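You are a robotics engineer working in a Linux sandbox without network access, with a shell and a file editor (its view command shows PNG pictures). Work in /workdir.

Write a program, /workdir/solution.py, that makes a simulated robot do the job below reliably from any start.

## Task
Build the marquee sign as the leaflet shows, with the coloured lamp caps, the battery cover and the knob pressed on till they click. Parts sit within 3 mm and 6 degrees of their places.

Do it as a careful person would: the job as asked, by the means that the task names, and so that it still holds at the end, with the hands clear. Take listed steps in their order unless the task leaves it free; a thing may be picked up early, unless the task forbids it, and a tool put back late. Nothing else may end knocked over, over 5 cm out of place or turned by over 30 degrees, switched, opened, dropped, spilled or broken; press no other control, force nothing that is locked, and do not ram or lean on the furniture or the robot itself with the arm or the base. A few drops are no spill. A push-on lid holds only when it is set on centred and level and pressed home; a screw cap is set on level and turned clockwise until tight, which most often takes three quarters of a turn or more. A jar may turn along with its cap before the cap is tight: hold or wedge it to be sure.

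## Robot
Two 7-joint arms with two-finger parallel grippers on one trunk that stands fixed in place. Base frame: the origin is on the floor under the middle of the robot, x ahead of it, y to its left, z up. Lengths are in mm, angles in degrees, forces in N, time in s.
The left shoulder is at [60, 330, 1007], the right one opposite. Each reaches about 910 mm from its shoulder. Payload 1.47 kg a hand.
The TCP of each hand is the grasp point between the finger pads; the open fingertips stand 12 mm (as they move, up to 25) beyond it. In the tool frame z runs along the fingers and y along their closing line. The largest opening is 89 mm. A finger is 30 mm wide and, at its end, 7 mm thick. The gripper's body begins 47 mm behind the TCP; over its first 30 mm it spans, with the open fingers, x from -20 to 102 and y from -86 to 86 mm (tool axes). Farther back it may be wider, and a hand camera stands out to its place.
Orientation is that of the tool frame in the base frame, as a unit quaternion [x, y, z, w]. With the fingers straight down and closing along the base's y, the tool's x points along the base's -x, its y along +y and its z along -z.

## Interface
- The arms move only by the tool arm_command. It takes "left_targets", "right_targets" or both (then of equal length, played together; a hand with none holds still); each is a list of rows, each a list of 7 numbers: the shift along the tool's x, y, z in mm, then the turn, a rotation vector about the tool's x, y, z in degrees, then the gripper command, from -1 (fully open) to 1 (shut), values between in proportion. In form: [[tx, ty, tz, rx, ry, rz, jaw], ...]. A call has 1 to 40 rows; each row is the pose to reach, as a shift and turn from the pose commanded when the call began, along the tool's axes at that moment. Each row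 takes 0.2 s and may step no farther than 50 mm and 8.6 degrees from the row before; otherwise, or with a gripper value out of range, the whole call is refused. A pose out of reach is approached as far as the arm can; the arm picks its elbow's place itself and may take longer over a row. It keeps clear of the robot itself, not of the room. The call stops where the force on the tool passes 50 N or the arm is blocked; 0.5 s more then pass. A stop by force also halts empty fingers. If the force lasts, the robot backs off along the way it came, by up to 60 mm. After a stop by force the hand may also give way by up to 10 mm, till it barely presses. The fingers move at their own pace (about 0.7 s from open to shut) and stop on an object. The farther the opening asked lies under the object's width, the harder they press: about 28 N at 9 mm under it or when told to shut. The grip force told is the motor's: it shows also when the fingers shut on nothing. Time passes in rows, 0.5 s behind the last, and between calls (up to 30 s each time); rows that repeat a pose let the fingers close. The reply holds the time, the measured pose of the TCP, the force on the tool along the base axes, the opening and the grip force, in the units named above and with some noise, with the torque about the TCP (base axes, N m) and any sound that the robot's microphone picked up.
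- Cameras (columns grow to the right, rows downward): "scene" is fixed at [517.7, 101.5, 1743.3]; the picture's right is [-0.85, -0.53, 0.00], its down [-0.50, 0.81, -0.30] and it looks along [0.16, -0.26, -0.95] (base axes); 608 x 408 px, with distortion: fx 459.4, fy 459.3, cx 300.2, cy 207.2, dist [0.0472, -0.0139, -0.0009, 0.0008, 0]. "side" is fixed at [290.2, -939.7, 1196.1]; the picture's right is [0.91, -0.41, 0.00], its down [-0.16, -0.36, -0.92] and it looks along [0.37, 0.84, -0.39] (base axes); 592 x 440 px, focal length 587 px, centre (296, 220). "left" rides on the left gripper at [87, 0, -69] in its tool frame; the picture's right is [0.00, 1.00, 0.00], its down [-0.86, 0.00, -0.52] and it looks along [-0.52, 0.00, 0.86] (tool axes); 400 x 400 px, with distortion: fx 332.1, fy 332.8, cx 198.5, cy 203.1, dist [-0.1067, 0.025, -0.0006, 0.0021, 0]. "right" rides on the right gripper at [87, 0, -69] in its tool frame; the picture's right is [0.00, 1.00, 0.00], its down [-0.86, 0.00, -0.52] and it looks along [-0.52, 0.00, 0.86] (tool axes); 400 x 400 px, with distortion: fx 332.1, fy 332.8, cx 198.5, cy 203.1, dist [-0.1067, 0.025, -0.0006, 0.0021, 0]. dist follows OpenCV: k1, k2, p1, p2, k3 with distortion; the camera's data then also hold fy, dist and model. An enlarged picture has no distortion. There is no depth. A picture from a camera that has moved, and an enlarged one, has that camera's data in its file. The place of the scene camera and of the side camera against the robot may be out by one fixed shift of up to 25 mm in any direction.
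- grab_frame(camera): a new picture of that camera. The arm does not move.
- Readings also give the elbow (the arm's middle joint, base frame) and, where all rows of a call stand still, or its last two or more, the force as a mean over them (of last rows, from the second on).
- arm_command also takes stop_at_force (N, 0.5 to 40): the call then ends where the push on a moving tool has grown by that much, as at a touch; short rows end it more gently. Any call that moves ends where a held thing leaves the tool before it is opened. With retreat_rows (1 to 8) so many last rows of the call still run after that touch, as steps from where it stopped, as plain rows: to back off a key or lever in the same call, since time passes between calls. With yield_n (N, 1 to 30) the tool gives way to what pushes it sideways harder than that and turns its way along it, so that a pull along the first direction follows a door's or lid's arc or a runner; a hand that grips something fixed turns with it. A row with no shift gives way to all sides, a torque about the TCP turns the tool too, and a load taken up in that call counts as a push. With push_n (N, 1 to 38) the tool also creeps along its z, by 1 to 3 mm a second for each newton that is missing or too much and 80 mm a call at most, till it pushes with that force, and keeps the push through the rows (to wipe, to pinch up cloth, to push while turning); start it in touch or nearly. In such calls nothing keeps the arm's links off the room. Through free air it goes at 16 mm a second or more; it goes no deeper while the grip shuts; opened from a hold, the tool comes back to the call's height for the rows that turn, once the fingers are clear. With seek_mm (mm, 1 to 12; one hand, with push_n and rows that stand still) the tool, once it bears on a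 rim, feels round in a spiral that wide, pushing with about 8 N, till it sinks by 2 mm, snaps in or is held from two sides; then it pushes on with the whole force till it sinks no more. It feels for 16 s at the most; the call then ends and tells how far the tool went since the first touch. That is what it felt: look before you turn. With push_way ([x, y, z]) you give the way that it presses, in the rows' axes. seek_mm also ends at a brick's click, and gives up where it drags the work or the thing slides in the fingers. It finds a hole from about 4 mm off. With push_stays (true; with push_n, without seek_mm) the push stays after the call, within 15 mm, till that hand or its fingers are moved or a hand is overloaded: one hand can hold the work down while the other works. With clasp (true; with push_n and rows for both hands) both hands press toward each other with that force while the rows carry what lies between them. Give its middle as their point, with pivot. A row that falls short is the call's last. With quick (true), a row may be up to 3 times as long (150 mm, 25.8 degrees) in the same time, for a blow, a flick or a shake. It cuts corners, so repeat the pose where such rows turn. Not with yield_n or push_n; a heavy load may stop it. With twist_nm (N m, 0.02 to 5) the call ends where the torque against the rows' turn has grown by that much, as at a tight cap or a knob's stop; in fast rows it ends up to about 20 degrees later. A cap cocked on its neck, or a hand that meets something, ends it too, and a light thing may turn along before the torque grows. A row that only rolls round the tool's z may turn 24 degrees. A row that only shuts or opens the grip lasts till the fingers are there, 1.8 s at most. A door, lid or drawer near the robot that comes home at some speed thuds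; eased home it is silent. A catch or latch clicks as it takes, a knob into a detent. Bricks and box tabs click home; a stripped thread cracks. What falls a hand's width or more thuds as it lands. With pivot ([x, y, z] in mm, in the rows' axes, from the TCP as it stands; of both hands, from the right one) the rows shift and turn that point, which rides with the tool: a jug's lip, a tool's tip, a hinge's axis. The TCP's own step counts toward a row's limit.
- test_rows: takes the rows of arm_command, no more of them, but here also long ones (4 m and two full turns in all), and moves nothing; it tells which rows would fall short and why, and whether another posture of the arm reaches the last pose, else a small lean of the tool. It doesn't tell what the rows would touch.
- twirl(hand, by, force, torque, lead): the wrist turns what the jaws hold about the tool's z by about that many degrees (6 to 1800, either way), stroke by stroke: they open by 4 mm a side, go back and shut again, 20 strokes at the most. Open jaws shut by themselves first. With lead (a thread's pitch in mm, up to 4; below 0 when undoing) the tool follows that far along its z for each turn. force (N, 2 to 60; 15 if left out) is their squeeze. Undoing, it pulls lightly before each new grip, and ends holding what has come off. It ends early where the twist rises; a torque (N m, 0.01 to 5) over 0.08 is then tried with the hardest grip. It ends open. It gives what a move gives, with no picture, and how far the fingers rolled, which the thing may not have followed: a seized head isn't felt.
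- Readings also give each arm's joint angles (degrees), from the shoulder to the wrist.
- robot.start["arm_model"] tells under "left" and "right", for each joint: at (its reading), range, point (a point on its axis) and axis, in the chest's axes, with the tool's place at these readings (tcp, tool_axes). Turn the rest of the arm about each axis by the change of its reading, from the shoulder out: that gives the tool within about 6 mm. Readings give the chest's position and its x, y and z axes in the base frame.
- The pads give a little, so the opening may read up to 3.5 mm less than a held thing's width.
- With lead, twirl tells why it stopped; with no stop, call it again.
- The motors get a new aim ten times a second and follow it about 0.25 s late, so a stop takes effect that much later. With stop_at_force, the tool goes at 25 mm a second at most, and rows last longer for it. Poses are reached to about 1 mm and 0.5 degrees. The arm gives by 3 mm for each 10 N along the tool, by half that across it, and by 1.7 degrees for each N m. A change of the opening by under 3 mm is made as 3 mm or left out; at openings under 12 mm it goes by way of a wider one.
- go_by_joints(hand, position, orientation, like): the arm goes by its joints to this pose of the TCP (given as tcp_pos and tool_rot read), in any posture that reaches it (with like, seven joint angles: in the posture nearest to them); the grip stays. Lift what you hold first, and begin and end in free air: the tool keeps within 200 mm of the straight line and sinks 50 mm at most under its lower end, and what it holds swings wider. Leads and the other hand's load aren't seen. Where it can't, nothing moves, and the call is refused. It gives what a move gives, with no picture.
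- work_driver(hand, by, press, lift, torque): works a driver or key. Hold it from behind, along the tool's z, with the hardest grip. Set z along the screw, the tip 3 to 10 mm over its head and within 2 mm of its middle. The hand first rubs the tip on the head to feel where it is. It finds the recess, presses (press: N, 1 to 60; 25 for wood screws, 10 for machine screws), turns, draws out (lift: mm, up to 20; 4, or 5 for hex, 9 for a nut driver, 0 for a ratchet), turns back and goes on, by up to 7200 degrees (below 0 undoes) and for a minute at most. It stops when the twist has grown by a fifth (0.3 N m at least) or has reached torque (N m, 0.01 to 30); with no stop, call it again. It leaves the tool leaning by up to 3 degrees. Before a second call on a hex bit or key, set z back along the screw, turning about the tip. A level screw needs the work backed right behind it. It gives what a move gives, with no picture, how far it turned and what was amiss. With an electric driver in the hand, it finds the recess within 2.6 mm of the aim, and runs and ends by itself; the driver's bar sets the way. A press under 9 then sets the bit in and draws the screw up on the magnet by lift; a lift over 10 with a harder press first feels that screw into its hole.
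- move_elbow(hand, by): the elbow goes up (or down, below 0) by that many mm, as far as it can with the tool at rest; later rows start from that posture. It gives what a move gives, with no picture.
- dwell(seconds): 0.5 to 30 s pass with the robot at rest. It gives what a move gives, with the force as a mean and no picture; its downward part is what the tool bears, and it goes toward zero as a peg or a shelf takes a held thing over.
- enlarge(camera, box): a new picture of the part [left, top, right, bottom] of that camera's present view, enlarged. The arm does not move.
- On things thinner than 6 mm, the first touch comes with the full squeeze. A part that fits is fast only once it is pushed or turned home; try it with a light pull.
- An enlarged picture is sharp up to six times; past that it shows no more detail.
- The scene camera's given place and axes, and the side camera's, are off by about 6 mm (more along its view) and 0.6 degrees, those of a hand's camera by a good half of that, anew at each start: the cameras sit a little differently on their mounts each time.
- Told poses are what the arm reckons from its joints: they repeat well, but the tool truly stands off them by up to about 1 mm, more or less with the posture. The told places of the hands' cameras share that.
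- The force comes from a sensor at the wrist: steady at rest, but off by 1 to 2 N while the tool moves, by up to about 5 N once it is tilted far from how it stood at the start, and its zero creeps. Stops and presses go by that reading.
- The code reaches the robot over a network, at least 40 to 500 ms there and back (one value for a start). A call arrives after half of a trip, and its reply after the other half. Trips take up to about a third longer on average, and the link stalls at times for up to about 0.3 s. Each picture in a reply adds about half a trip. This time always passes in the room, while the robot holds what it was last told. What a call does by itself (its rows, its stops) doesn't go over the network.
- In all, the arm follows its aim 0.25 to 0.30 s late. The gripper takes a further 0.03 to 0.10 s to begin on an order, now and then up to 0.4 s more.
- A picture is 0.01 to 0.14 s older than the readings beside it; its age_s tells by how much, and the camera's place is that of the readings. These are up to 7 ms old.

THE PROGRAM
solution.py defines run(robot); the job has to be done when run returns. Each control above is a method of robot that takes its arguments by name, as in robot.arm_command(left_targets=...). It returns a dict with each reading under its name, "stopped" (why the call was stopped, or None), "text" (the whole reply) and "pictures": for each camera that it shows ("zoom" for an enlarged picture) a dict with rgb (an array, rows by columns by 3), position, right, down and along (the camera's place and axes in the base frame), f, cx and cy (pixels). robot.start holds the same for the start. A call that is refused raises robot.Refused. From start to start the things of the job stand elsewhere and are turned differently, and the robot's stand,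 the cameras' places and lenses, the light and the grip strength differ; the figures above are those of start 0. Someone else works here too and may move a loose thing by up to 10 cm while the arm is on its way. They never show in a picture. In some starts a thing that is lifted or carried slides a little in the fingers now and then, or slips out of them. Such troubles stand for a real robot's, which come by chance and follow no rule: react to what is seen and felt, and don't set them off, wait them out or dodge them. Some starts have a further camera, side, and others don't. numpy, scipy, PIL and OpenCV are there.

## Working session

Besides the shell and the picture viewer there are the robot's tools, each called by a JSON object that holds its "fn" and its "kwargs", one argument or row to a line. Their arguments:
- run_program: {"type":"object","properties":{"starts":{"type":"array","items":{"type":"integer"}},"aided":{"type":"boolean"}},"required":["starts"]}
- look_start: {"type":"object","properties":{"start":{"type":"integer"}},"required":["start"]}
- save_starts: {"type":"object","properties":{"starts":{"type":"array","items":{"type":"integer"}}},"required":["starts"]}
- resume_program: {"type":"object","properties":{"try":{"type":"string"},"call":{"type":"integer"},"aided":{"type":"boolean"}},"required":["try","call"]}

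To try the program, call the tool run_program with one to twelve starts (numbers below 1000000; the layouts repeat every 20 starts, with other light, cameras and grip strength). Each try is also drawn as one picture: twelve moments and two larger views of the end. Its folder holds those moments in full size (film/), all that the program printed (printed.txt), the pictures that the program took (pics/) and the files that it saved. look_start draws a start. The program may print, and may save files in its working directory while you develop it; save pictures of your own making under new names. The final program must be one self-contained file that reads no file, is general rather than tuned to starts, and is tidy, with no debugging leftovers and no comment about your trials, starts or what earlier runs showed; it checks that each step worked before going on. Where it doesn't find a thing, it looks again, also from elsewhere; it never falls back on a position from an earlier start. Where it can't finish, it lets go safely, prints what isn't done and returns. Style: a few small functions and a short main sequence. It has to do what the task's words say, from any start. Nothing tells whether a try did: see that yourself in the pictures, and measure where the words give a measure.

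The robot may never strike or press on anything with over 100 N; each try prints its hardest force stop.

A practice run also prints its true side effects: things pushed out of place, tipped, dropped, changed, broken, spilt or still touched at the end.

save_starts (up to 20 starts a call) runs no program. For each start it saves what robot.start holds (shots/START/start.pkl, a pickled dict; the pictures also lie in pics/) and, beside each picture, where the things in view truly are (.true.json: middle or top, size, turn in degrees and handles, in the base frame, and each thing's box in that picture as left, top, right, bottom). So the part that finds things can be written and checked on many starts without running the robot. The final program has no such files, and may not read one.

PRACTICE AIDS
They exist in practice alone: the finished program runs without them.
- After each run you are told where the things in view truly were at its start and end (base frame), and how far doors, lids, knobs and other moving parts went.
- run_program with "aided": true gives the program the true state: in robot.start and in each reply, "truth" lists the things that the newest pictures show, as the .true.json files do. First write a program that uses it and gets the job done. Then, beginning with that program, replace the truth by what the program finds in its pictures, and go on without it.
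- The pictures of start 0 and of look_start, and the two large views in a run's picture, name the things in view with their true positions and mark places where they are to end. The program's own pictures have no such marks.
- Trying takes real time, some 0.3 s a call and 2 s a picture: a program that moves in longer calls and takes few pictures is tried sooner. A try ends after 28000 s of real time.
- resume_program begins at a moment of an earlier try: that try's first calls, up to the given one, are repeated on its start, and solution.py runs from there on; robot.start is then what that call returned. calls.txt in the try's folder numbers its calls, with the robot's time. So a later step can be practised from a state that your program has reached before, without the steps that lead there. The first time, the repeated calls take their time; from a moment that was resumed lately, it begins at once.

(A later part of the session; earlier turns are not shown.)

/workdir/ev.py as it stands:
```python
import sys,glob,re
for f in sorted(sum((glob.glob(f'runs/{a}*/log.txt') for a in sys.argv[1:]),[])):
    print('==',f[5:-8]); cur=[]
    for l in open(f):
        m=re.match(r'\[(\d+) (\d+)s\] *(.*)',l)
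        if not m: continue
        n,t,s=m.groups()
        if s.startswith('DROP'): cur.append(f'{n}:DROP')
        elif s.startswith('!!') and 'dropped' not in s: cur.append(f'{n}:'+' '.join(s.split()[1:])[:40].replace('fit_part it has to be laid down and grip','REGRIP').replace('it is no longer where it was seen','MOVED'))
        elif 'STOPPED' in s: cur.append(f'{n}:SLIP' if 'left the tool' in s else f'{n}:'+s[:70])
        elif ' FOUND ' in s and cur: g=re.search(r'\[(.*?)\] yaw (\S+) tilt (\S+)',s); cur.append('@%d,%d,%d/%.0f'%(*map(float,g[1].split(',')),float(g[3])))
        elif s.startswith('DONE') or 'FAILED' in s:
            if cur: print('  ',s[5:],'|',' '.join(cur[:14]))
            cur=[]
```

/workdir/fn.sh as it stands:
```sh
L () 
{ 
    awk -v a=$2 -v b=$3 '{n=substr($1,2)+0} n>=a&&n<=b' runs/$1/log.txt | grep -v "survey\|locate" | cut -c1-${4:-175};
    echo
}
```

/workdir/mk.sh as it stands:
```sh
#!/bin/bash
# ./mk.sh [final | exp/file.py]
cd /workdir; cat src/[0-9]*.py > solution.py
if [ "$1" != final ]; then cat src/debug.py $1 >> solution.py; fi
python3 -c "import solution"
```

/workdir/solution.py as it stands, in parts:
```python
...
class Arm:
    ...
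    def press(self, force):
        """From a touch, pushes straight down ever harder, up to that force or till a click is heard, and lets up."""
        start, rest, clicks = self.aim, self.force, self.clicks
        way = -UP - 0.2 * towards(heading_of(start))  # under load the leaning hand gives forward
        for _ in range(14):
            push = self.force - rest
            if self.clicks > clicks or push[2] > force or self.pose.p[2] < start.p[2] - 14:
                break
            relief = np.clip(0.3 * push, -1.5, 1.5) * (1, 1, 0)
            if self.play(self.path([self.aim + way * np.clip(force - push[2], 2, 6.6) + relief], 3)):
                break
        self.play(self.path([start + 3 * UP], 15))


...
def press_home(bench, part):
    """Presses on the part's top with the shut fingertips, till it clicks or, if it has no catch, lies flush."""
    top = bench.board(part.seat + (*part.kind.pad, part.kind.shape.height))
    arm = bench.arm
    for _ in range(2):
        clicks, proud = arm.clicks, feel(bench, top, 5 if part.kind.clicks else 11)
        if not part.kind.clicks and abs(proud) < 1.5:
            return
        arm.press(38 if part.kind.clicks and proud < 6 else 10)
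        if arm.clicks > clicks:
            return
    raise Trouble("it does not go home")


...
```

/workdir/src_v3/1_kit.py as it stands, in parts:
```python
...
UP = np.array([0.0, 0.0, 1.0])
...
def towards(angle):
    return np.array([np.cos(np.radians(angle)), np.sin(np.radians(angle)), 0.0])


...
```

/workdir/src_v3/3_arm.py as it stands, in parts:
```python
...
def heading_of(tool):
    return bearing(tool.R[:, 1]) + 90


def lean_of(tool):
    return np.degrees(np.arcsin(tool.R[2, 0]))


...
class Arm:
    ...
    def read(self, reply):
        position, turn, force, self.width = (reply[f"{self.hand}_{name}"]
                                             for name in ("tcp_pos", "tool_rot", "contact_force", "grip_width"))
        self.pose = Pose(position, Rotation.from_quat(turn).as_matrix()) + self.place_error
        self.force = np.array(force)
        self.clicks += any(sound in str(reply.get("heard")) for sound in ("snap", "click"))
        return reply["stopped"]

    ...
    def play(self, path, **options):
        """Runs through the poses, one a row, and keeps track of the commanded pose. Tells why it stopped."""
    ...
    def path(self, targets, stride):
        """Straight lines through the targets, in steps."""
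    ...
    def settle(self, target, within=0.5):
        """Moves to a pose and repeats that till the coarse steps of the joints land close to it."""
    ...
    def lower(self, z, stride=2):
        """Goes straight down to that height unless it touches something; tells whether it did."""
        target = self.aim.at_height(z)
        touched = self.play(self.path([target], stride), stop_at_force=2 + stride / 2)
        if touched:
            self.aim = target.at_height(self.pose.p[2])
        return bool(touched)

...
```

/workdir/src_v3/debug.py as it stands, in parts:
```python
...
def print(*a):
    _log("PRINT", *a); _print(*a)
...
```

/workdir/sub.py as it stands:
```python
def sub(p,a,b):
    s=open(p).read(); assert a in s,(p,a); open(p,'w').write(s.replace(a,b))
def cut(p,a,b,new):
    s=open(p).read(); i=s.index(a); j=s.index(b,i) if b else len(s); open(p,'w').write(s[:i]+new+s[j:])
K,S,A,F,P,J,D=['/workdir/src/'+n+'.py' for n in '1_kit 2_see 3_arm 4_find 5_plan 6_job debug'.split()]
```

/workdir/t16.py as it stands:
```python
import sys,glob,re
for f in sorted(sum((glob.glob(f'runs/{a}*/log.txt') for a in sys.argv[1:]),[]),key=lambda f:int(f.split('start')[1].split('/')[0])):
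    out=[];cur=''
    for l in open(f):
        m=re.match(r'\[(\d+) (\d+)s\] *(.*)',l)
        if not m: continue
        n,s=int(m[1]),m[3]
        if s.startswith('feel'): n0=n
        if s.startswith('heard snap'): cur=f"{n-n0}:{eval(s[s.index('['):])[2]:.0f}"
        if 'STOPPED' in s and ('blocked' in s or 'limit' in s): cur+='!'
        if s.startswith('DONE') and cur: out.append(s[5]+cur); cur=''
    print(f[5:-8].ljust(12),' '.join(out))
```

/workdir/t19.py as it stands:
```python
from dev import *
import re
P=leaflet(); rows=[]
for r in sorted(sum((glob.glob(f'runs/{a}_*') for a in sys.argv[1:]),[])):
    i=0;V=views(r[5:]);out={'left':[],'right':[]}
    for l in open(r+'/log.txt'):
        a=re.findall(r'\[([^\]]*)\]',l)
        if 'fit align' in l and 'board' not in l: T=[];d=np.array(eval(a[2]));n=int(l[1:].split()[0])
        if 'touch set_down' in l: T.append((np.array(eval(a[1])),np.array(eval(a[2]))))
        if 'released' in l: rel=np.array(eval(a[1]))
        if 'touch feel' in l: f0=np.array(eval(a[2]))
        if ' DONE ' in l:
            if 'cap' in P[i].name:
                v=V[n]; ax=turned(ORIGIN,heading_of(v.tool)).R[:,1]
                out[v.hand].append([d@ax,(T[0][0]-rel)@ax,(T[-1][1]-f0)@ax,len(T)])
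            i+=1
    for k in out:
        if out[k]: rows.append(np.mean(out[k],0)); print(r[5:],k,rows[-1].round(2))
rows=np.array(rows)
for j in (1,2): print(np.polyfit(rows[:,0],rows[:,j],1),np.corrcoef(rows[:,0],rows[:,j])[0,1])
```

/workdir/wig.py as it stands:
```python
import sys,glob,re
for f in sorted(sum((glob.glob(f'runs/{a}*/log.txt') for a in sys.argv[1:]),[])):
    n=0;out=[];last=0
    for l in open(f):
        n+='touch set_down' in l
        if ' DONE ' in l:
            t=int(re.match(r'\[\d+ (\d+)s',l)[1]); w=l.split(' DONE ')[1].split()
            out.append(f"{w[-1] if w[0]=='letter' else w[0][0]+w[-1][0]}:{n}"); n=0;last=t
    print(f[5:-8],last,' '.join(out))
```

{"fn": "run_program", "kwargs": {
  "starts": [213,826,940,1102,1207,1314,1416]
}}

```text
start 213: the program ran to its end; ended at 978 s after 598 calls; force stops 0; side effects: none; picture: runs/023_start213/film.png
truly, at the start (base frame, mm): walnut back board middle [763.0, -180.0, 766.0], turned -90.0 degrees; letter b middle [795.0, 119.0, 752.0], turned -90.0 degrees; letter a middle [627.0, 120.0, 752.0], turned -90.0 degrees; letter r middle [795.0, -484.0, 752.0], turned -90.0 degrees; battery pack middle [660.0, -445.0, 753.0], turned -90.0 degrees; yellow lamp cap middle [571.0, 0.0, 756.0], turned -90.0 degrees; yellow lamp cap middle [571.0, -300.0, 756.0], turned -90.0 degrees; yellow lamp cap middle [627.0, -210.0, 756.0], turned -90.0 degrees; yellow lamp cap middle [571.0, -120.0, 756.0], turned -90.0 degrees; yellow lamp cap middle [627.0, -30.0, 756.0], turned -90.0 degrees; green lamp cap middle [627.0, -330.0, 756.0], turned -90.0 degrees; green lamp cap middle [571.0, -240.0, 756.0], turned -90.0 degrees; green lamp cap middle [627.0, -150.0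, 756.0], turned -90.0 degrees; green lamp cap middle [571.0, -60.0, 756.0], turned -90.0 degrees; blue lamp cap middle [571.0, -360.0, 756.0], turned -90.0 degrees; blue lamp cap middle [627.0, -270.0, 756.0], turned -90.0 degrees
truly, at the end (base frame, mm): walnut back board middle [763.0, -181.0, 766.0], turned -90.0 degrees; letter b middle [763.0, -29.0, 772.0], turned -90.0 degrees; letter a middle [764.0, -132.0, 772.0], turned -90.0 degrees; letter r middle [764.0, -241.0, 772.0], turned -90.0 degrees; battery pack middle [795.0, -343.0, 773.0], turned -90.0 degrees; yellow lamp cap middle [763.0, 5.0, 793.0], turned -87.0 degrees; yellow lamp cap middle [735.0, -60.0, 793.0], turned -72.0 degrees; yellow lamp cap middle [791.0, -56.0, 793.0], turned -76.0 degrees; yellow lamp cap middle [710.0, 5.0, 793.0], turned -79.0 degrees; yellow lamp cap middle [816.0, 5.0, 793.0], turned -84.0 degrees; green lamp cap middle [710.0, -167.0, 793.0], turned -67.0 degrees; green lamp cap middle [739.0, -132.0, 793.0], turned -86.0 degrees; green lamp cap middle [813.0, -132.0, 793.0], turned -97.0 degrees; green lamp cap middle [710.0, -96.0, 793.0], turned -89.0 degrees; blue lamp cap middle [710.0, -268.0, 793.0], turned -86.0 degrees; blue lamp cap middle [816.0, -205.0, 793.0], turned -90.0 degrees
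The sign is built.

start 826: the program ran to its end; ended at 878 s after 591 calls; force stops 0; side effects: none; picture: runs/023_start826/film.png
truly, at the start (base frame, mm): walnut back board middle [763.0, -180.0, 766.0], turned -90.0 degrees; letter b middle [795.0, 119.0, 752.0], turned -90.0 degrees; letter a middle [627.0, 120.0, 752.0], turned -90.0 degrees; letter r middle [795.0, -484.0, 752.0], turned -90.0 degrees; battery pack middle [660.0, -445.0, 753.0], turned -90.0 degrees; yellow lamp cap middle [571.0, 0.0, 756.0], turned -90.0 degrees; yellow lamp cap middle [571.0, -300.0, 756.0], turned -90.0 degrees; yellow lamp cap middle [627.0, -210.0, 756.0], turned -90.0 degrees; yellow lamp cap middle [571.0, -120.0, 756.0], turned -90.0 degrees; yellow lamp cap middle [627.0, -30.0, 756.0], turned -90.0 degrees; green lamp cap middle [627.0, -330.0, 756.0], turned -90.0 degrees; green lamp cap middle [571.0, -240.0, 756.0], turned -90.0 degrees; green lamp cap middle [627.0, -150.0, 756.0], turned -90.0 degrees; green lamp cap middle [571.0, -60.0, 756.0], turned -90.0 degrees; blue lamp cap middle [571.0, -360.0, 756.0], turned -90.0 degrees; blue lamp cap middle [627.0, -270.0, 756.0], turned -90.0 degrees
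truly, at the end (base frame, mm): walnut back board middle [763.0, -181.0, 766.0], turned -90.0 degrees; letter b middle [763.0, -29.0, 772.0], turned -90.0 degrees; letter a middle [763.0, -132.0, 772.0], turned -90.0 degrees; letter r middle [764.0, -241.0, 772.0], turned -90.0 degrees; battery pack middle [796.0, -343.0, 773.0], turned -90.0 degrees; yellow lamp cap middle [763.0, 5.0, 793.0], turned -84.0 degrees; yellow lamp cap middle [735.0, -60.0, 793.0], turned -67.0 degrees; yellow lamp cap middle [791.0, -56.0, 793.0], turned -75.0 degrees; yellow lamp cap middle [710.0, 5.0, 793.0], turned -77.0 degrees; yellow lamp cap middle [816.0, 5.0, 793.0], turned -86.0 degrees; green lamp cap middle [710.0, -167.0, 793.0], turned -64.0 degrees; green lamp cap middle [710.0, -96.0, 793.0], turned -69.0 degrees; green lamp cap middle [813.0, -132.0, 793.0], turned -98.0 degrees; green lamp cap middle [739.0, -132.0, 793.0], turned -105.0 degrees; blue lamp cap middle [710.0, -268.0, 793.0], turned -90.0 degrees; blue lamp cap middle [816.0, -205.0, 793.0], turned -92.0 degrees
The sign is built.

start 940: the program ran to its end; ended at 811 s after 585 calls; force stops 0; side effects: none; picture: runs/023_start940/film.png
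truly, at the start (base frame, mm): walnut back board middle [763.0, -180.0, 766.0], turned -90.0 degrees; letter b middle [795.0, 119.0, 752.0], turned -90.0 degrees; letter a middle [627.0, 120.0, 752.0], turned -90.0 degrees; letter r middle [795.0, -484.0, 752.0], turned -90.0 degrees; battery pack middle [660.0, -445.0, 753.0], turned -90.0 degrees; yellow lamp cap middle [571.0, 0.0, 756.0], turned -90.0 degrees; yellow lamp cap middle [571.0, -300.0, 756.0], turned -90.0 degrees; yellow lamp cap middle [627.0, -210.0, 756.0], turned -90.0 degrees; yellow lamp cap middle [571.0, -120.0, 756.0], turned -90.0 degrees; yellow lamp cap middle [627.0, -30.0, 756.0], turned -90.0 degrees; green lamp cap middle [627.0, -330.0, 756.0], turned -90.0 degrees; green lamp cap middle [571.0, -240.0, 756.0], turned -90.0 degrees; green lamp cap middle [627.0, -150.0, 756.0], turned -90.0 degrees; green lamp cap middle [571.0, -60.0, 756.0], turned -90.0 degrees; blue lamp cap middle [571.0, -360.0, 756.0], turned -90.0 degrees; blue lamp cap middle [627.0, -270.0, 756.0], turned -90.0 degrees
truly, at the end (base frame, mm): walnut back board middle [763.0, -180.0, 766.0], turned -90.0 degrees; letter b middle [764.0, -27.0, 772.0], turned -90.0 degrees; letter a middle [764.0, -131.0, 772.0], turned -90.0 degrees; letter r middle [764.0, -240.0, 772.0], turned -90.0 degrees; battery pack middle [795.0, -343.0, 773.0], turned -90.0 degrees; yellow lamp cap middle [763.0, 6.0, 793.0], turned -86.0 degrees; yellow lamp cap middle [735.0, -60.0, 793.0], turned -69.0 degrees; yellow lamp cap middle [791.0, -56.0, 793.0], turned -77.0 degrees; yellow lamp cap middle [710.0, 6.0, 793.0], turned -78.0 degrees; yellow lamp cap middle [816.0, 6.0, 793.0], turned -85.0 degrees; green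 lamp cap middle [710.0, -167.0, 793.0], turned -64.0 degrees; green lamp cap middle [710.0, -96.0, 793.0], turned -64.0 degrees; green lamp cap middle [813.0, -131.0, 793.0], turned -94.0 degrees; green lamp cap middle [739.0, -131.0, 793.0], turned -105.0 degrees; blue lamp cap middle [710.0, -267.0, 793.0], turned -88.0 degrees; blue lamp cap middle [816.0, -204.0, 793.0], turned -93.0 degrees
The sign is built.

start 1102: the program ran to its end; ended at 796 s after 563 calls; force stops 0; side effects: none; picture: runs/023_start1102/film.png
truly, at the start (base frame, mm): walnut back board middle [763.0, -180.0, 766.0], turned -90.0 degrees; letter b middle [795.0, 119.0, 752.0], turned -90.0 degrees; letter a middle [627.0, 120.0, 752.0], turned -90.0 degrees; letter r middle [795.0, -484.0, 752.0], turned -90.0 degrees; battery pack middle [660.0, -445.0, 753.0], turned -90.0 degrees; yellow lamp cap middle [571.0, 0.0, 756.0], turned -90.0 degrees; yellow lamp cap middle [571.0, -300.0, 756.0], turned -90.0 degrees; yellow lamp cap middle [627.0, -210.0, 756.0], turned -90.0 degrees; yellow lamp cap middle [571.0, -120.0, 756.0], turned -90.0 degrees; yellow lamp cap middle [627.0, -30.0, 756.0], turned -90.0 degrees; green lamp cap middle [627.0, -330.0, 756.0], turned -90.0 degrees; green lamp cap middle [571.0, -240.0, 756.0], turned -90.0 degrees; green lamp cap middle [627.0, -150.0, 756.0], turned -90.0 degrees; green lamp cap middle [571.0, -60.0, 756.0], turned -90.0 degrees; blue lamp cap middle [571.0, -360.0, 756.0], turned -90.0 degrees; blue lamp cap middle [627.0, -270.0, 756.0], turned -90.0 degrees
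truly, at the end (base frame, mm): walnut back board middle [763.0, -180.0, 766.0], turned -90.0 degrees; letter b middle [764.0, -28.0, 772.0], turned -90.0 degrees; letter a middle [764.0, -132.0, 772.0], turned -90.0 degrees; letter r middle [764.0, -241.0, 772.0], turned -90.0 degrees; battery pack middle [795.0, -343.0, 773.0], turned -90.0 degrees; yellow lamp cap middle [763.0, 6.0, 793.0], turned -80.0 degrees; yellow lamp cap middle [735.0, -60.0, 793.0], turned -67.0 degrees; yellow lamp cap middle [791.0, -56.0, 793.0], turned -78.0 degrees; yellow lamp cap middle [710.0, 6.0, 793.0], turned -81.0 degrees; yellow lamp cap middle [816.0, 5.0, 793.0], turned -84.0 degrees; green lamp cap middle [710.0, -167.0, 793.0], turned -64.0 degrees; green lamp cap middle [710.0, -96.0, 793.0], turned -63.0 degrees; green lamp cap middle [813.0, -132.0, 793.0], turned -93.0 degrees; green lamp cap middle [739.0, -131.0, 793.0], turned -107.0 degrees; blue lamp cap middle [710.0, -268.0, 793.0], turned -84.0 degrees; blue lamp cap middle [816.0, -205.0, 793.0], turned -93.0 degrees
The sign is built.

start 1207: the program ran to its end; ended at 792 s after 552 calls; force stops 0; side effects: none; picture: runs/023_start1207/film.png
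truly, at the start (base frame, mm): walnut back board middle [763.0, -180.0, 766.0], turned -90.0 degrees; letter b middle [795.0, 119.0, 752.0], turned -90.0 degrees; letter a middle [627.0, 120.0, 752.0], turned -90.0 degrees; letter r middle [795.0, -484.0, 752.0], turned -90.0 degrees; battery pack middle [660.0, -445.0, 753.0], turned -90.0 degrees; yellow lamp cap middle [571.0, 0.0, 756.0], turned -90.0 degrees; yellow lamp cap middle [571.0, -300.0, 756.0], turned -90.0 degrees; yellow lamp cap middle [627.0, -210.0, 756.0], turned -90.0 degrees; yellow lamp cap middle [571.0, -120.0, 756.0], turned -90.0 degrees; yellow lamp cap middle [627.0, -30.0, 756.0], turned -90.0 degrees; green lamp cap middle [627.0, -330.0, 756.0], turned -90.0 degrees; green lamp cap middle [571.0, -240.0, 756.0], turned -90.0 degrees; green lamp cap middle [627.0, -150.0, 756.0], turned -90.0 degrees; green lamp cap middle [571.0, -60.0, 756.0], turned -90.0 degrees; blue lamp cap middle [571.0, -360.0, 756.0], turned -90.0 degrees; blue lamp cap middle [627.0, -270.0, 756.0], turned -90.0 degrees
truly, at the end (base frame, mm): walnut back board middle [763.0, -180.0, 766.0], turned -90.0 degrees; letter b middle [764.0, -28.0, 772.0], turned -90.0 degrees; letter a middle [764.0, -131.0, 772.0], turned -90.0 degrees; letter r middle [764.0, -241.0, 772.0], turned -90.0 degrees; battery pack middle [795.0, -343.0, 773.0], turned -90.0 degrees; yellow lamp cap middle [763.0, 6.0, 793.0], turned -81.0 degrees; yellow lamp cap middle [735.0, -60.0, 793.0], turned -68.0 degrees; yellow lamp cap middle [791.0, -56.0, 793.0], turned -81.0 degrees; yellow lamp cap middle [710.0, 6.0, 793.0], turned -83.0 degrees; yellow lamp cap middle [816.0, 6.0, 793.0], turned -83.0 degrees; green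 lamp cap middle [710.0, -167.0, 793.0], turned -64.0 degrees; green lamp cap middle [710.0, -96.0, 793.0], turned -62.0 degrees; green lamp cap middle [813.0, -131.0, 793.0], turned -96.0 degrees; green lamp cap middle [739.0, -131.0, 793.0], turned -101.0 degrees; blue lamp cap middle [710.0, -267.0, 793.0], turned -86.0 degrees; blue lamp cap middle [816.0, -204.0, 793.0], turned -96.0 degrees
The sign is built.

start 1314: the program ran to its end; ended at 843 s after 561 calls; force stops 0; side effects: none; picture: runs/023_start1314/film.png
truly, at the start (base frame, mm): walnut back board middle [763.0, -180.0, 766.0], turned -90.0 degrees; letter b middle [795.0, 119.0, 752.0], turned -90.0 degrees; letter a middle [627.0, 120.0, 752.0], turned -90.0 degrees; letter r middle [795.0, -484.0, 752.0], turned -90.0 degrees; battery pack middle [660.0, -445.0, 753.0], turned -90.0 degrees; yellow lamp cap middle [571.0, 0.0, 756.0], turned -90.0 degrees; yellow lamp cap middle [571.0, -300.0, 756.0], turned -90.0 degrees; yellow lamp cap middle [627.0, -210.0, 756.0], turned -90.0 degrees; yellow lamp cap middle [571.0, -120.0, 756.0], turned -90.0 degrees; yellow lamp cap middle [627.0, -30.0, 756.0], turned -90.0 degrees; green lamp cap middle [627.0, -330.0, 756.0], turned -90.0 degrees; green lamp cap middle [571.0, -240.0, 756.0], turned -90.0 degrees; green lamp cap middle [627.0, -150.0, 756.0], turned -90.0 degrees; green lamp cap middle [571.0, -60.0, 756.0], turned -90.0 degrees; blue lamp cap middle [571.0, -360.0, 756.0], turned -90.0 degrees; blue lamp cap middle [627.0, -270.0, 756.0], turned -90.0 degrees
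truly, at the end (base frame, mm): walnut back board middle [763.0, -180.0, 766.0], turned -90.0 degrees; letter b middle [764.0, -27.0, 772.0], turned -90.0 degrees; letter a middle [764.0, -131.0, 772.0], turned -90.0 degrees; letter r middle [764.0, -240.0, 772.0], turned -90.0 degrees; battery pack middle [795.0, -342.0, 773.0], turned -90.0 degrees; yellow lamp cap middle [763.0, 6.0, 793.0], turned -84.0 degrees; yellow lamp cap middle [735.0, -60.0, 793.0], turned -68.0 degrees; yellow lamp cap middle [791.0, -56.0, 793.0], turned -87.0 degrees; yellow lamp cap middle [710.0, 6.0, 793.0], turned -76.0 degrees; yellow lamp cap middle [816.0, 6.0, 793.0], turned -80.0 degrees; green lamp cap middle [710.0, -167.0, 793.0], turned -61.0 degrees; green lamp cap middle [710.0, -96.0, 793.0], turned -68.0 degrees; green lamp cap middle [813.0, -131.0, 793.0], turned -98.0 degrees; green lamp cap middle [739.0, -131.0, 793.0], turned -100.0 degrees; blue lamp cap middle [710.0, -267.0, 793.0], turned -84.0 degrees; blue lamp cap middle [816.0, -204.0, 793.0], turned -96.0 degrees
The sign is built.

start 1416: the program ran to its end; ended at 878 s after 602 calls; force stops 0; side effects: none; picture: runs/023_start1416/film.png
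truly, at the start (base frame, mm): walnut back board middle [763.0, -180.0, 766.0], turned -90.0 degrees; letter b middle [795.0, 119.0, 752.0], turned -90.0 degrees; letter a middle [627.0, 120.0, 752.0], turned -90.0 degrees; letter r middle [795.0, -484.0, 752.0], turned -90.0 degrees; battery pack middle [660.0, -445.0, 753.0], turned -90.0 degrees; yellow lamp cap middle [571.0, 0.0, 756.0], turned -90.0 degrees; yellow lamp cap middle [571.0, -300.0, 756.0], turned -90.0 degrees; yellow lamp cap middle [627.0, -210.0, 756.0], turned -90.0 degrees; yellow lamp cap middle [571.0, -120.0, 756.0], turned -90.0 degrees; yellow lamp cap middle [627.0, -30.0, 756.0], turned -90.0 degrees; green lamp cap middle [627.0, -330.0, 756.0], turned -90.0 degrees; green lamp cap middle [571.0, -240.0, 756.0], turned -90.0 degrees; green lamp cap middle [627.0, -150.0, 756.0], turned -90.0 degrees; green lamp cap middle [571.0, -60.0, 756.0], turned -90.0 degrees; blue lamp cap middle [571.0, -360.0, 756.0], turned -90.0 degrees; blue lamp cap middle [627.0, -270.0, 756.0], turned -90.0 degrees
truly, at the end (base frame, mm): walnut back board middle [763.0, -181.0, 766.0], turned -90.0 degrees; letter b middle [763.0, -28.0, 772.0], turned -90.0 degrees; letter a middle [764.0, -132.0, 772.0], turned -90.0 degrees; letter r middle [764.0, -241.0, 772.0], turned -90.0 degrees; battery pack middle [795.0, -343.0, 773.0], turned -90.0 degrees; yellow lamp cap middle [763.0, 5.0, 793.0], turned -100.0 degrees; yellow lamp cap middle [735.0, -60.0, 793.0], turned -72.0 degrees; yellow lamp cap middle [791.0, -56.0, 793.0], turned -81.0 degrees; yellow lamp cap middle [710.0, 5.0, 793.0], turned -77.0 degrees; yellow lamp cap middle [816.0, 5.0, 793.0], turned -79.0 degrees; green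 lamp cap middle [710.0, -167.0, 793.0], turned -61.0 degrees; green lamp cap middle [710.0, -96.0, 793.0], turned -63.0 degrees; green lamp cap middle [813.0, -132.0, 793.0], turned -96.0 degrees; green lamp cap middle [739.0, -132.0, 793.0], turned -104.0 degrees; blue lamp cap middle [710.0, -268.0, 793.0], turned -88.0 degrees; blue lamp cap middle [816.0, -205.0, 793.0], turned -95.0 degrees
The sign is built.
```

```bash
cd /workdir; python3 wig.py 023; python3 ev.py 023; python3 t19.py 023; python3 t16.py 023; rm -rf src_v4; cp -r src src_v4
```

```text
023_start1102 789 R:1 A:1 B:1 y1:2 y2:2 y3:2 y4:1 y5:1 g1:1 g2:1 g3:1 g4:1 b1:1 b2:1 b3:1 b4:1 bp:2 bc:1 kk:1
023_start1207 785 R:1 A:1 B:1 y1:1 y2:1 y3:1 y4:1 y5:1 g1:1 g2:1 g3:1 g4:1 b1:1 b2:1 b3:1 b4:1 bp:1 bc:1 kk:2
023_start1314 835 R:1 A:1 B:1 y1:1 y2:2 y3:1 y4:1 y5:1 g1:1 g2:1 g3:1 g4:1 b1:1 b2:1 b3:1 b4:1 bp:2 bc:1 kk:2
023_start1416 870 R:1 A:3 B:1 y1:2 y2:2 y3:2 y4:2 y5:2 g1:1 g2:1 g3:1 g4:1 b1:2 b2:1 b3:2 b4:1 bp:3 bc:1 kk:1
023_start213 969 R:1 A:1 B:1 y1:2 y2:2 y3:1 y4:2 y5:2 g1:2 g2:1 g3:1 g4:2 b1:2 b2:1 b3:1 b4:1 bp:3 bc:3 kk:2
023_start826 870 R:1 A:1 B:1 y1:2 y2:2 y3:1 y4:2 y5:2 g1:2 g2:2 g3:1 g4:1 b1:1 b2:1 b3:1 b4:1 bp:2 bc:1 kk:3
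023_start940 803 R:1 A:1 B:1 y1:1 y2:1 y3:2 y4:1 y5:1 g1:2 g2:2 g3:2 g4:2 b1:2 b2:1 b3:1 b4:1 bp:4 bc:1 kk:2
== 023_start1102
== 023_start1207
== 023_start1314
== 023_start1416
== 023_start213
   green cap 2 | 304:pick MOVED @569,-243,742/0
== 023_start826
== 023_start940
   yellow cap 1 | 141:STOPPED stopped in row 3 (left hand): the arm was blocked; the command
023_start1102 left [0.47 0.11 0.41 1.6 ]
023_start1102 right [ 0.13  0.06 -0.05  1.  ]
023_start1207 left [-0.54  0.14 -0.02  1.  ]
023_start1207 right [-0.71  0.06 -0.12  1.  ]
023_start1314 left [-0.58 -0.1  -0.06  1.2 ]
023_start1314 right [-0.22 -0.4  -0.    1.  ]
023_start1416 left [0.41 0.6  1.67 2.  ]
023_start1416 right [0.14 0.15 0.37 1.25]
023_start213 left [0.02 0.18 0.5  1.8 ]
023_start213 right [0.73 0.92 0.56 1.38]
023_start826 left [0.58 0.78 1.88 1.8 ]
023_start826 right [-0.03  0.19  0.21  1.25]
023_start940 left [-0.68 -0.43 -0.39  1.2 ]
023_start940 right [-1.13 -0.13  0.13  1.62]
[0.52 0.21] 0.7470062812192381
[0.78 0.44] 0.6687721078356041
023_start213 y3:14 y4:22 y4:20 y2:11 y4:21 g4:22 g2:13 g3:19 g4:26 b3:16 b4:24 b2:13 b3:20 b3:18 k4:27
023_start826 y5:27 y5:29 y4:20 y5:30 y5:28 g3:17 g3:18 g3:19 g3:20 b4:22 b4:24 b3:20 b4:27 b4:25 k3:20
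023_start940 y6:3! y3:18 y4:22 y3:19 y3:18 g4:23 g3:19 g4:26 g3:20 b4:22 b3:18 b3:21 b3:21 b4:25 k5:35
023_start1102 y4:20 y4:22 y4:20 y4:26 y4:22 g4:22 g2:14 g3:20 g3:20 b3:18 b3:19 b3:21 b2:15 b3:18 k5:36
023_start1207 y5:26 y5:29 y4:20 y4:25 y5:29 g4:22 g4:25 g4:27 g4:27 b3:17 b5:31 b2:15 b2:13 b3:18 k3:21
023_start1314 y3:16 y5:28 y3:15 y4:25 y5:28 g4:22 g3:19 g2:14 g3:20 b4:23 b3:19 b3:20 b3:20 b4:24 k5:35
023_start1416 y3:16 y5:28 y3:16 y4:25 y5:29 g4:23 g4:25 g4:27 g3:21 b4:24 b3:19 b4:28 b4:28 b3:19 k3:21
```

```bash
cd /workdir && cat > t20.py <<'E'
import sys,glob,re,collections
import numpy as np
D=collections.defaultdict(lambda:[0,99]);K=collections.defaultdict(list)
for f in sorted(sum((glob.glob(f'runs/{a}*/log.txt') for a in sys.argv[1:]),[])):
    st=f.split('start')[1].split('/')[0]; F=[];snap=False;blocked=0;k=[]
    for l in open(f):
        a=re.findall(r'\[([^\]]*)\]',l)
        if 'heard' in l and 'snap' in l: snap=True
        if 'blocked' in l: blocked+=1
        if 'press aim' in l:
            aim,at,Fz=eval(a[1])[2],eval(a[2])[2],eval(a[3])[2]
            if at-aim>12: k.append(Fz/(at-aim))
            F.append((Fz,snap))
        if ' DONE ' in l:
            n=l.split(' DONE ')[1].strip()
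            if F and snap:
                lo=max([x for x,s in F if not s],default=0); hi=max([x for x,s in F if s],default=99)
                d=D[st,n]; d[0]=max(d[0],lo)
                if hi>lo: d[1]=min(d[1],hi)
                if k: K[n].append(k[-1])
                if blocked: print(f[5:-8],n,'blocked',blocked,[round(x) for x,s in F])
            F=[];snap=False;blocked=0;k=[]
for w in ('cap','cover','knob'):
    r=sorted([(round(v[0]),round(v[1]),k[0]) for k,v in D.items() if w in k[1]])
    print(w,len(r),r[-8:],np.percentile([x[0] for x in r],[5,25,50,75,90,97]))
for n in K: print(n,np.round(np.percentile(K[n],[0,50,100]),2))
E
python3 t20.py 019 02
```

```text
019_start18 yellow cap 2 blocked 1 [7, 12, 16, 23, 29, 1, 2, 7, 12, 17, 23, 0]
019_start18 yellow cap 5 blocked 1 [7, 12, 18, 23, 28, 4, 0, 7, 12, 18, 25, 0]
019_start19 blue cap 2 blocked 2 [6, 12, 18, 24, 30, 1, 1, 7, 13, 18, 25, 31, 2, 0]
019_start322 green cap 2 blocked 1 [7, 13, 19, 26, 33, 1, 0, 6, 13, 19, 26, 0]
020_start438 yellow cap 3 blocked 1 [5, 11, 16, 21, 26, 3, 0]
021_start940 yellow cap 1 blocked 1 [6, 12, 17, 23, 27, 3, 1]
022_start940 yellow cap 1 blocked 1 [7, 12, 17, 23, 27, 4, 1]
023_start940 yellow cap 1 blocked 1 [6, 12, 17, 23, 27, 3, 1]
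cap 234 [(25, 30, '826'), (25, 32, '438'), (26, 99, '438'), (27, 27, '940'), (28, 99, '18'), (29, 99, '18'), (31, 99, '19'), (33, 99, '322')] [ 8.  13.  15.5 19.  22.  25. ]
cover 18 [(17, 18, '401'), (18, 17, '826'), (18, 24, '1314'), (18, 24, '438'), (19, 25, '1053'), (19, 25, '322'), (20, 25, '604'), (20, 25, '940')] [13.  13.  13.5 18.  19.3 20. ]
knob 18 [(22, 27, '519'), (22, 28, '711'), (23, 30, '322'), (24, 29, '1053'), (25, 31, '17'), (28, 35, '1314'), (28, 36, '1102'), (29, 35, '940')] [14.85 15.   21.   23.75 28.   28.49]
yellow cap 1 [0.76 0.84 0.92]
yellow cap 2 [0.87 0.92 0.99]
yellow cap 3 [0.8  0.84 0.95]
yellow cap 4 [0.94 1.01 1.06]
yellow cap 5 [0.8  0.9  1.04]
green cap 1 [0.85 0.91 1.01]
green cap 2 [0.99 1.04 1.11]
green cap 3 [1.01 1.08 1.15]
green cap 4 [1.01 1.08 1.16]
blue cap 1 [0.88 0.93 1.02]
blue cap 2 [0.88 0.99 1.04]
blue cap 3 [1.06 1.14 1.17]
battery cover [0.94 1.02 1.09]
knob [1.08 1.16 1.29]
blue cap 4 [1.07 1.15 1.2 ]
```

```bash
cd /workdir && grep -n -A14 "def press(" src_v1/3_arm.py; ls runs/019_start19; grep -n -A14 "def press(" runs/019_start19/*.py 2>/dev/null; grep -n "blue cap 2" runs/019_start19/log.txt | cut -c1-80
```

```text
123:    def press(self):
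124-        """From a touch, pushes straight down, harder and harder till a click is heard, and lets up."""
125-        start, rest, clicks = self.aim, self.force, self.clicks
126-        back = -0.2 * towards(self.heading_to(start.p))
127-        for _ in range(16):
128-            push = self.force - rest
129-            if self.clicks > clicks or push[2] > 41 or self.pose.p[2] < start.p[2] - 12:
130-                break
131-            relief = np.clip(0.3 * push, -1.5, 1.5) * (1, 1, 0)
132-            if self.play(self.line(self.aim + (back - UP) * (5 if push[2] < 28 else 3) + relief, 3)):
133-                break
134-        self.play(self.line(start + 3 * UP, 15))
135-
136-
calls.txt
film
film.png
log.txt
pics
printed.txt
solution.py
states.pkl
views.pkl
639:    def press(self, force):
640-        """From a touch, pushes down harder and harder, up to that force or till a click is heard, and lets up."""
641-        start, rest, clicks = self.aim, self.force, self.clicks
642-        forward = towards(heading_of(start))
643-        way = -UP - 0.2 * forward  # under load the leaning hand gives forward
644-        for _ in range(14):
645-            push = self.force - rest
646-            if self.clicks > clicks or push[2] > force or self.pose.p[2] < start.p[2] - 14:
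647-                break
648-            relief = np.clip(0.3 * (push + 0.18 * push[2] * forward), -1.5, 1.5) * (1, 1, 0)
649-            if self.play(self.path([self.aim + way * np.clip(force - push[2], 2, 6.7) + relief], 3)):
650-                break
651-        self.play(self.path([start + 3 * UP], 15))
652-
653-
265:[417 732s] blue cap 2 FOUND [570.8, -181.7, 743.9] yaw 6.8 tilt 0.0 []
295:[454 794s] DONE blue cap 2
```

```bash
cd /workdir && ls exp; cat exp/first.py; . fn.sh; L 023_start940 134 143; sed -n 136,145p runs/023_start940/calls.txt | cut -c1-150
cat > exp/brisk.py <<'E'

def _main(robot):
    class A(Arm):
        def __init__(s, robot, hand):
            s.robot, s.hand, s.opening, s.clicks, s.place_error = robot, hand, 0, 0, np.zeros(3)
            s.read(robot.start); s.aim = s.pose
    arm = A(robot, "left")
    top = arm.aim
    for step, stride in ((6.6, 3), (6.6, 15), (11, 3), (11, 15), (11, 15)):
        arm.settle(top + 3 * UP)
        arm.lower(top.p[2] - 10)
        start, rest = arm.aim, arm.force
        way = -UP - 0.2 * towards(heading_of(start))
        out = []
        for _ in range(14):
            push = arm.force - rest
            if push[2] > 38: break
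            relief = np.clip(0.3 * push, -1.5, 1.5) * (1, 1, 0)
            st = arm.play(arm.path([arm.aim + way * np.clip(38 - push[2], 2, step) + relief], stride))
            out.append(f"{arm.force[2]-rest[2]:.0f}N/{lean_of(arm.pose):.2f}/{arm.pose.p[2]-start.p[2]:.1f}")
            if st: out.append(st[:60]); break
        arm.play(arm.path([start + 3 * UP], 15))
        print(step, stride, *out)
E
./mk.sh exp/brisk.py
```

```text
drops.py
first.py
four.py
tail.py


_leaflet = leaflet
def leaflet():
    return _leaflet()[:1]
[135 214s]    touch feel [819.5, 1.9, 838.1] above aim 10.2 [1.0, 0.7, 1.4] 0.0
[135 214s]    feel 1.2
[136 216s]    press aim [818.1, 2.7, 831.5] at [819.0, 2.1, 837.9] F [0.3, 0.7, 5.8] lean 31.4
[137 217s]    press aim [816.7, 3.2, 824.9] at [818.8, 2.2, 837.4] F [1.3, 0.7, 11.7] lean 31.9
[138 218s]    press aim [815.6, 3.7, 818.3] at [819.0, 2.2, 837.3] F [-0.1, 0.9, 16.7] lean 32.2
[139 219s]    press aim [814.0, 4.3, 811.7] at [818.6, 2.2, 837.2] F [0.5, 1.2, 22.6] lean 32.9
[140 220s]    press aim [812.6, 5.0, 805.1] at [818.8, 2.0, 837.0] F [-0.5, 1.2, 27.3] lean 33.3
[141 222s]    heard snap [-0.4, 1.6, 3.1]
[141 222s]    STOPPED stopped in row 3 (left hand): the arm was blocked; the commanded pose is now the measured one [815.0, 5.8, 832.9]
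[141 222s]    press aim [818.6, 2.1, 837.1] at [818.6, 2.1, 837.1] F [-0.4, 1.6, 3.1] lean 33.6
[142 223s]    press aim [819.3, 2.2, 841.1] at [819.6, 2.6, 838.4] F [1.1, 1.1, 1.0] lean 31.2
[142 223s] DONE yellow cap 1

136 215.7 s arm_command
137 216.9 s arm_command
138 218.0 s arm_command
139 219.2 s arm_command
140 220.4 s arm_command
141 222.1 s arm_command
142 222.8 s arm_command
143 223.8 s arm_command
144 226.2 s arm_command
145 226.3 s enlarge
```

{"fn": "resume_program", "kwargs": {
  "try": "023_start940",
  "call": 142
}}

```text
start 940: the program ran to its end; ended at 277 s after 51 calls; force stops 0; side effects: none; picture: runs/024_start940/film.png
truly, at the start (base frame, mm): walnut back board middle [763.0, -180.0, 766.0], turned -90.0 degrees; letter b middle [795.0, 119.0, 752.0], turned -90.0 degrees; letter a middle [627.0, 120.0, 752.0], turned -90.0 degrees; letter r middle [795.0, -484.0, 752.0], turned -90.0 degrees; battery pack middle [660.0, -445.0, 753.0], turned -90.0 degrees; yellow lamp cap middle [571.0, 0.0, 756.0], turned -90.0 degrees; yellow lamp cap middle [571.0, -300.0, 756.0], turned -90.0 degrees; yellow lamp cap middle [627.0, -210.0, 756.0], turned -90.0 degrees; yellow lamp cap middle [571.0, -120.0, 756.0], turned -90.0 degrees; yellow lamp cap middle [627.0, -30.0, 756.0], turned -90.0 degrees; green lamp cap middle [627.0, -330.0, 756.0], turned -90.0 degrees; green lamp cap middle [571.0, -240.0, 756.0], turned -90.0 degrees; green lamp cap middle [627.0, -150.0, 756.0], turned -90.0 degrees; green lamp cap middle [571.0, -60.0, 756.0], turned -90.0 degrees; blue lamp cap middle [571.0, -360.0, 756.0], turned -90.0 degrees; blue lamp cap middle [627.0, -270.0, 756.0], turned -90.0 degrees
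truly, at the end (base frame, mm): walnut back board middle [763.0, -180.0, 766.0], turned -90.0 degrees; letter b middle [763.0, -27.0, 772.0], turned -90.0 degrees; letter a middle [764.0, -131.0, 772.0], turned -90.0 degrees; letter r middle [764.0, -240.0, 772.0], turned -90.0 degrees; battery pack middle [660.0, -445.0, 753.0], turned -90.0 degrees; yellow lamp cap middle [571.0, 0.0, 756.0], turned -90.0 degrees; yellow lamp cap middle [571.0, -300.0, 756.0], turned -90.0 degrees; yellow lamp cap middle [627.0, -210.0, 756.0], turned -90.0 degrees; yellow lamp cap middle [571.0, -120.0, 756.0], turned -90.0 degrees; yellow lamp cap middle [816.0, 6.0, 793.0], turned -84.0 degrees; green lamp cap middle [627.0, -330.0, 756.0], turned -90.0 degrees; green lamp cap middle [571.0, -240.0, 756.0], turned -90.0 degrees; green lamp cap middle [627.0, -150.0, 756.0], turned -90.0 degrees; green lamp cap middle [571.0, -60.0, 756.0], turned -90.0 degrees; blue lamp cap middle [571.0, -360.0, 756.0], turned -90.0 degrees; blue lamp cap middle [627.0, -270.0, 756.0], turned -90.0 degrees
6.6 3 5N/31.52/-0.2 10N/32.26/-0.4 16N/32.49/-0.5 21N/33.12/-0.7 27N/33.50/-0.7 1N/33.98/0.0 stopped in row 3 (left hand): the arm was blocked; the comma
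6.6 15 6N/31.59/-0.3 10N/32.04/-0.4 15N/32.39/-0.3 21N/32.90/-0.3 26N/33.25/-0.4 2N/33.85/0.2 stopped in row 1 (left hand): the arm was blocked; the comma
11 3 9N/31.94/-0.3 19N/32.56/-0.4 27N/33.54/-0.5 2N/34.30/0.0 stopped in row 4 (left hand): the arm was blocked; the comma
11 15 9N/32.03/-0.3 18N/32.53/-0.5 26N/33.37/-0.6 2N/34.37/-0.1 stopped in row 1 (left hand): the arm was blocked; the comma
11 15 9N/31.69/-0.3 18N/32.66/-0.4 26N/33.27/-0.5 2N/34.13/0.1 stopped in row 1 (left hand): the arm was blocked; the comma
```

```bash
cd /workdir && python3 - <<'E'
from sub import *
sub(A,'''    def press(self, force):
        """From a touch, pushes straight down ever harder, up to that force or till a click is heard, and lets up."""''',
'''    def press(self, force, step):
        """From a touch, pushes straight down step by step, up to that force or till a click is heard, and lets up."""''')
sub(A,"np.clip(force - push[2], 2, 6.6)","np.clip(force - push[2], 2, step)")
sub(J,"""    for _ in range(2):
        clicks, proud""","""    for step in (6.6, 11):  # stretched out, the arm is soft and needs longer steps to reach the full force
        clicks, proud""")
sub(J,"arm.press(38 if part.kind.clicks and proud < 6 else 10)","arm.press(38 if part.kind.clicks and proud < 6 else 10, step)")
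E
./mk.sh final; awk 'length>120' solution.py; wc -l solution.py; grep -n "open(\|print(\|import \|pickle\|truth" solution.py; python3 -m pyflakes solution.py 2>&1 | head; sed -n 355,400p solution.py; grep -n -A14 "^def press_home" solution.py
```

```text
1170 solution.py
7:from dataclasses import dataclass
8:from itertools import combinations, product
10:import cv2
11:import numpy as np
12:from scipy.ndimage import gaussian_filter1d, maximum_filter, minimum_filter1d
13:from scipy.optimize import least_squares
14:from scipy.spatial import cKDTree
15:from scipy.spatial.transform import Rotation
1130:    print("Giving up:", reason)
1170:    print("Not fitted: " + ", ".join(missing) if missing else "The sign is built.")
python3.13: No module named pyflakes

def solve(slopes, offsets, scatter):
    """Least squares that pay little heed to outliers and keep each unknown to about 1."""
    x, weights = None, np.ones(len(offsets))
    for scale in np.geomspace(4, 1, 8) * scatter:
        x = np.linalg.solve(slopes.T * weights @ slopes + 0.5 * np.eye(slopes.shape[1]), slopes.T * weights @ offsets)
        weights = 1 / (1 + ((offsets - slopes @ x) / scale) ** 2) ** 2
    return x


@dataclass(eq=False)
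class Fit:
    pose: Pose
    agreement: float     # the share of the visible silhouette that lies on an edge
    evidence: int        # points of the silhouette for it, less those against


def fit(views, model, pose, freedom=FLAT, axes=np.eye(3), reach=5):
    """Fits the pose of a model, which is a list of (shape, position), to the views."""
    grain = views[0].grain(pose.p)
    for span in (reach, reach, reach * 0.7, 2.5, 2):
        edges = np.vstack([trace(view, shape, pose * Pose(at), span) for view in views for shape, at in model])
        points, normals, offsets = np.split(edges[np.isfinite(edges[:, 6])], [3, 6], axis=1)
        pivot = Pose(points.mean(0) if len(points) else pose.p, axes)
        slopes = np.c_[normals @ axes, np.radians(np.cross(points - pivot.p, normals)) @ axes] * freedom
        slopes = np.c_[slopes, np.full(len(points), 0.2)]  # blur and gloss shift all edges in or out
        x = solve(slopes, offsets[:, 0], span / 4 + grain / 2)
        pose = pivot.moved(x[:6] * freedom) * pivot.inv() * pose
    x[6] = np.clip(0.2 * x[6], -0.3 - grain, 0.3 + grain) / 0.2
    agreeing = np.sum(abs(offsets[:, 0] - slopes @ x) < 0.55 + 0.6 * grain)
    return Fit(pose, agreeing / max(len(edges), 20), 2 * agreeing - len(edges))


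def peaks(score, window, count):
    """The indices of the highest local maxima above zero."""
    places = np.argwhere((score == maximum_filter(score, window, mode="wrap")) & (score > 0))
    return places[np.argsort(-score[tuple(places.T)])[:count]]


def stencil(shape, yaw, cell):
    """A filter for the mean inside the turned outline, less the mean just around it."""
    half = int(shape.radius / cell) + 5
    inside = np.zeros((2 * half + 1,) * 2, np.float32)
    turn = turned(ORIGIN, yaw).R[:2, :2]
    cv2.fillPoly(inside, [np.round(outline @ turn.T / cell + half).astype(np.int32) for outline in shape.outlines], 1)
    around = cv2.dilate(inside, np.ones((7, 7))) - inside
1059:def press_home(bench, part):
1060-    """Presses on the part's top with the shut fingertips, till it clicks or, if it has no catch, lies flush."""
1061-    top = bench.board(part.seat + (*part.kind.pad, part.kind.shape.height))
1062-    arm = bench.arm
1063-    for step in (6.6, 11):  # stretched out, the arm is soft and needs longer steps to reach the full force
1064-        clicks, proud = arm.clicks, feel(bench, top, 5 if part.kind.clicks else 11)
1065-        if not part.kind.clicks and abs(proud) < 1.5:
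1066-            return
1067-        arm.press(38 if part.kind.clicks and proud < 6 else 10, step)
1068-        if arm.clicks > clicks:
1069-            return
1070-    raise Trouble("it does not go home")
1071-
1072-
1073-def on_seat(bench, part, thing):
```

```bash
cd /workdir && rm -rf src_v5 && cp -r src src_v5 && cp solution.py final_candidate.txt && python3 - <<'E'
import re,ast
s=open('solution.py').read()
names={n.name for n in ast.walk(ast.parse(s)) if isinstance(n,(ast.FunctionDef,ast.ClassDef,ast.alias))}|set(re.findall(r'\b[A-Z_]{3,}\b',s))
print('used once:',[n for n in names if len(re.findall(r'\b'+re.escape(n)+r'\b',s))<2])
E
md5sum solution.py
```

```text
used once: ['INTER_LINEAR', '__mul__', '__add__', 'BAR', 'numpy', '__call__', 'ZYX', 'run']
9db47211ca4f80a23b610f00e10f0c87  solution.py
```

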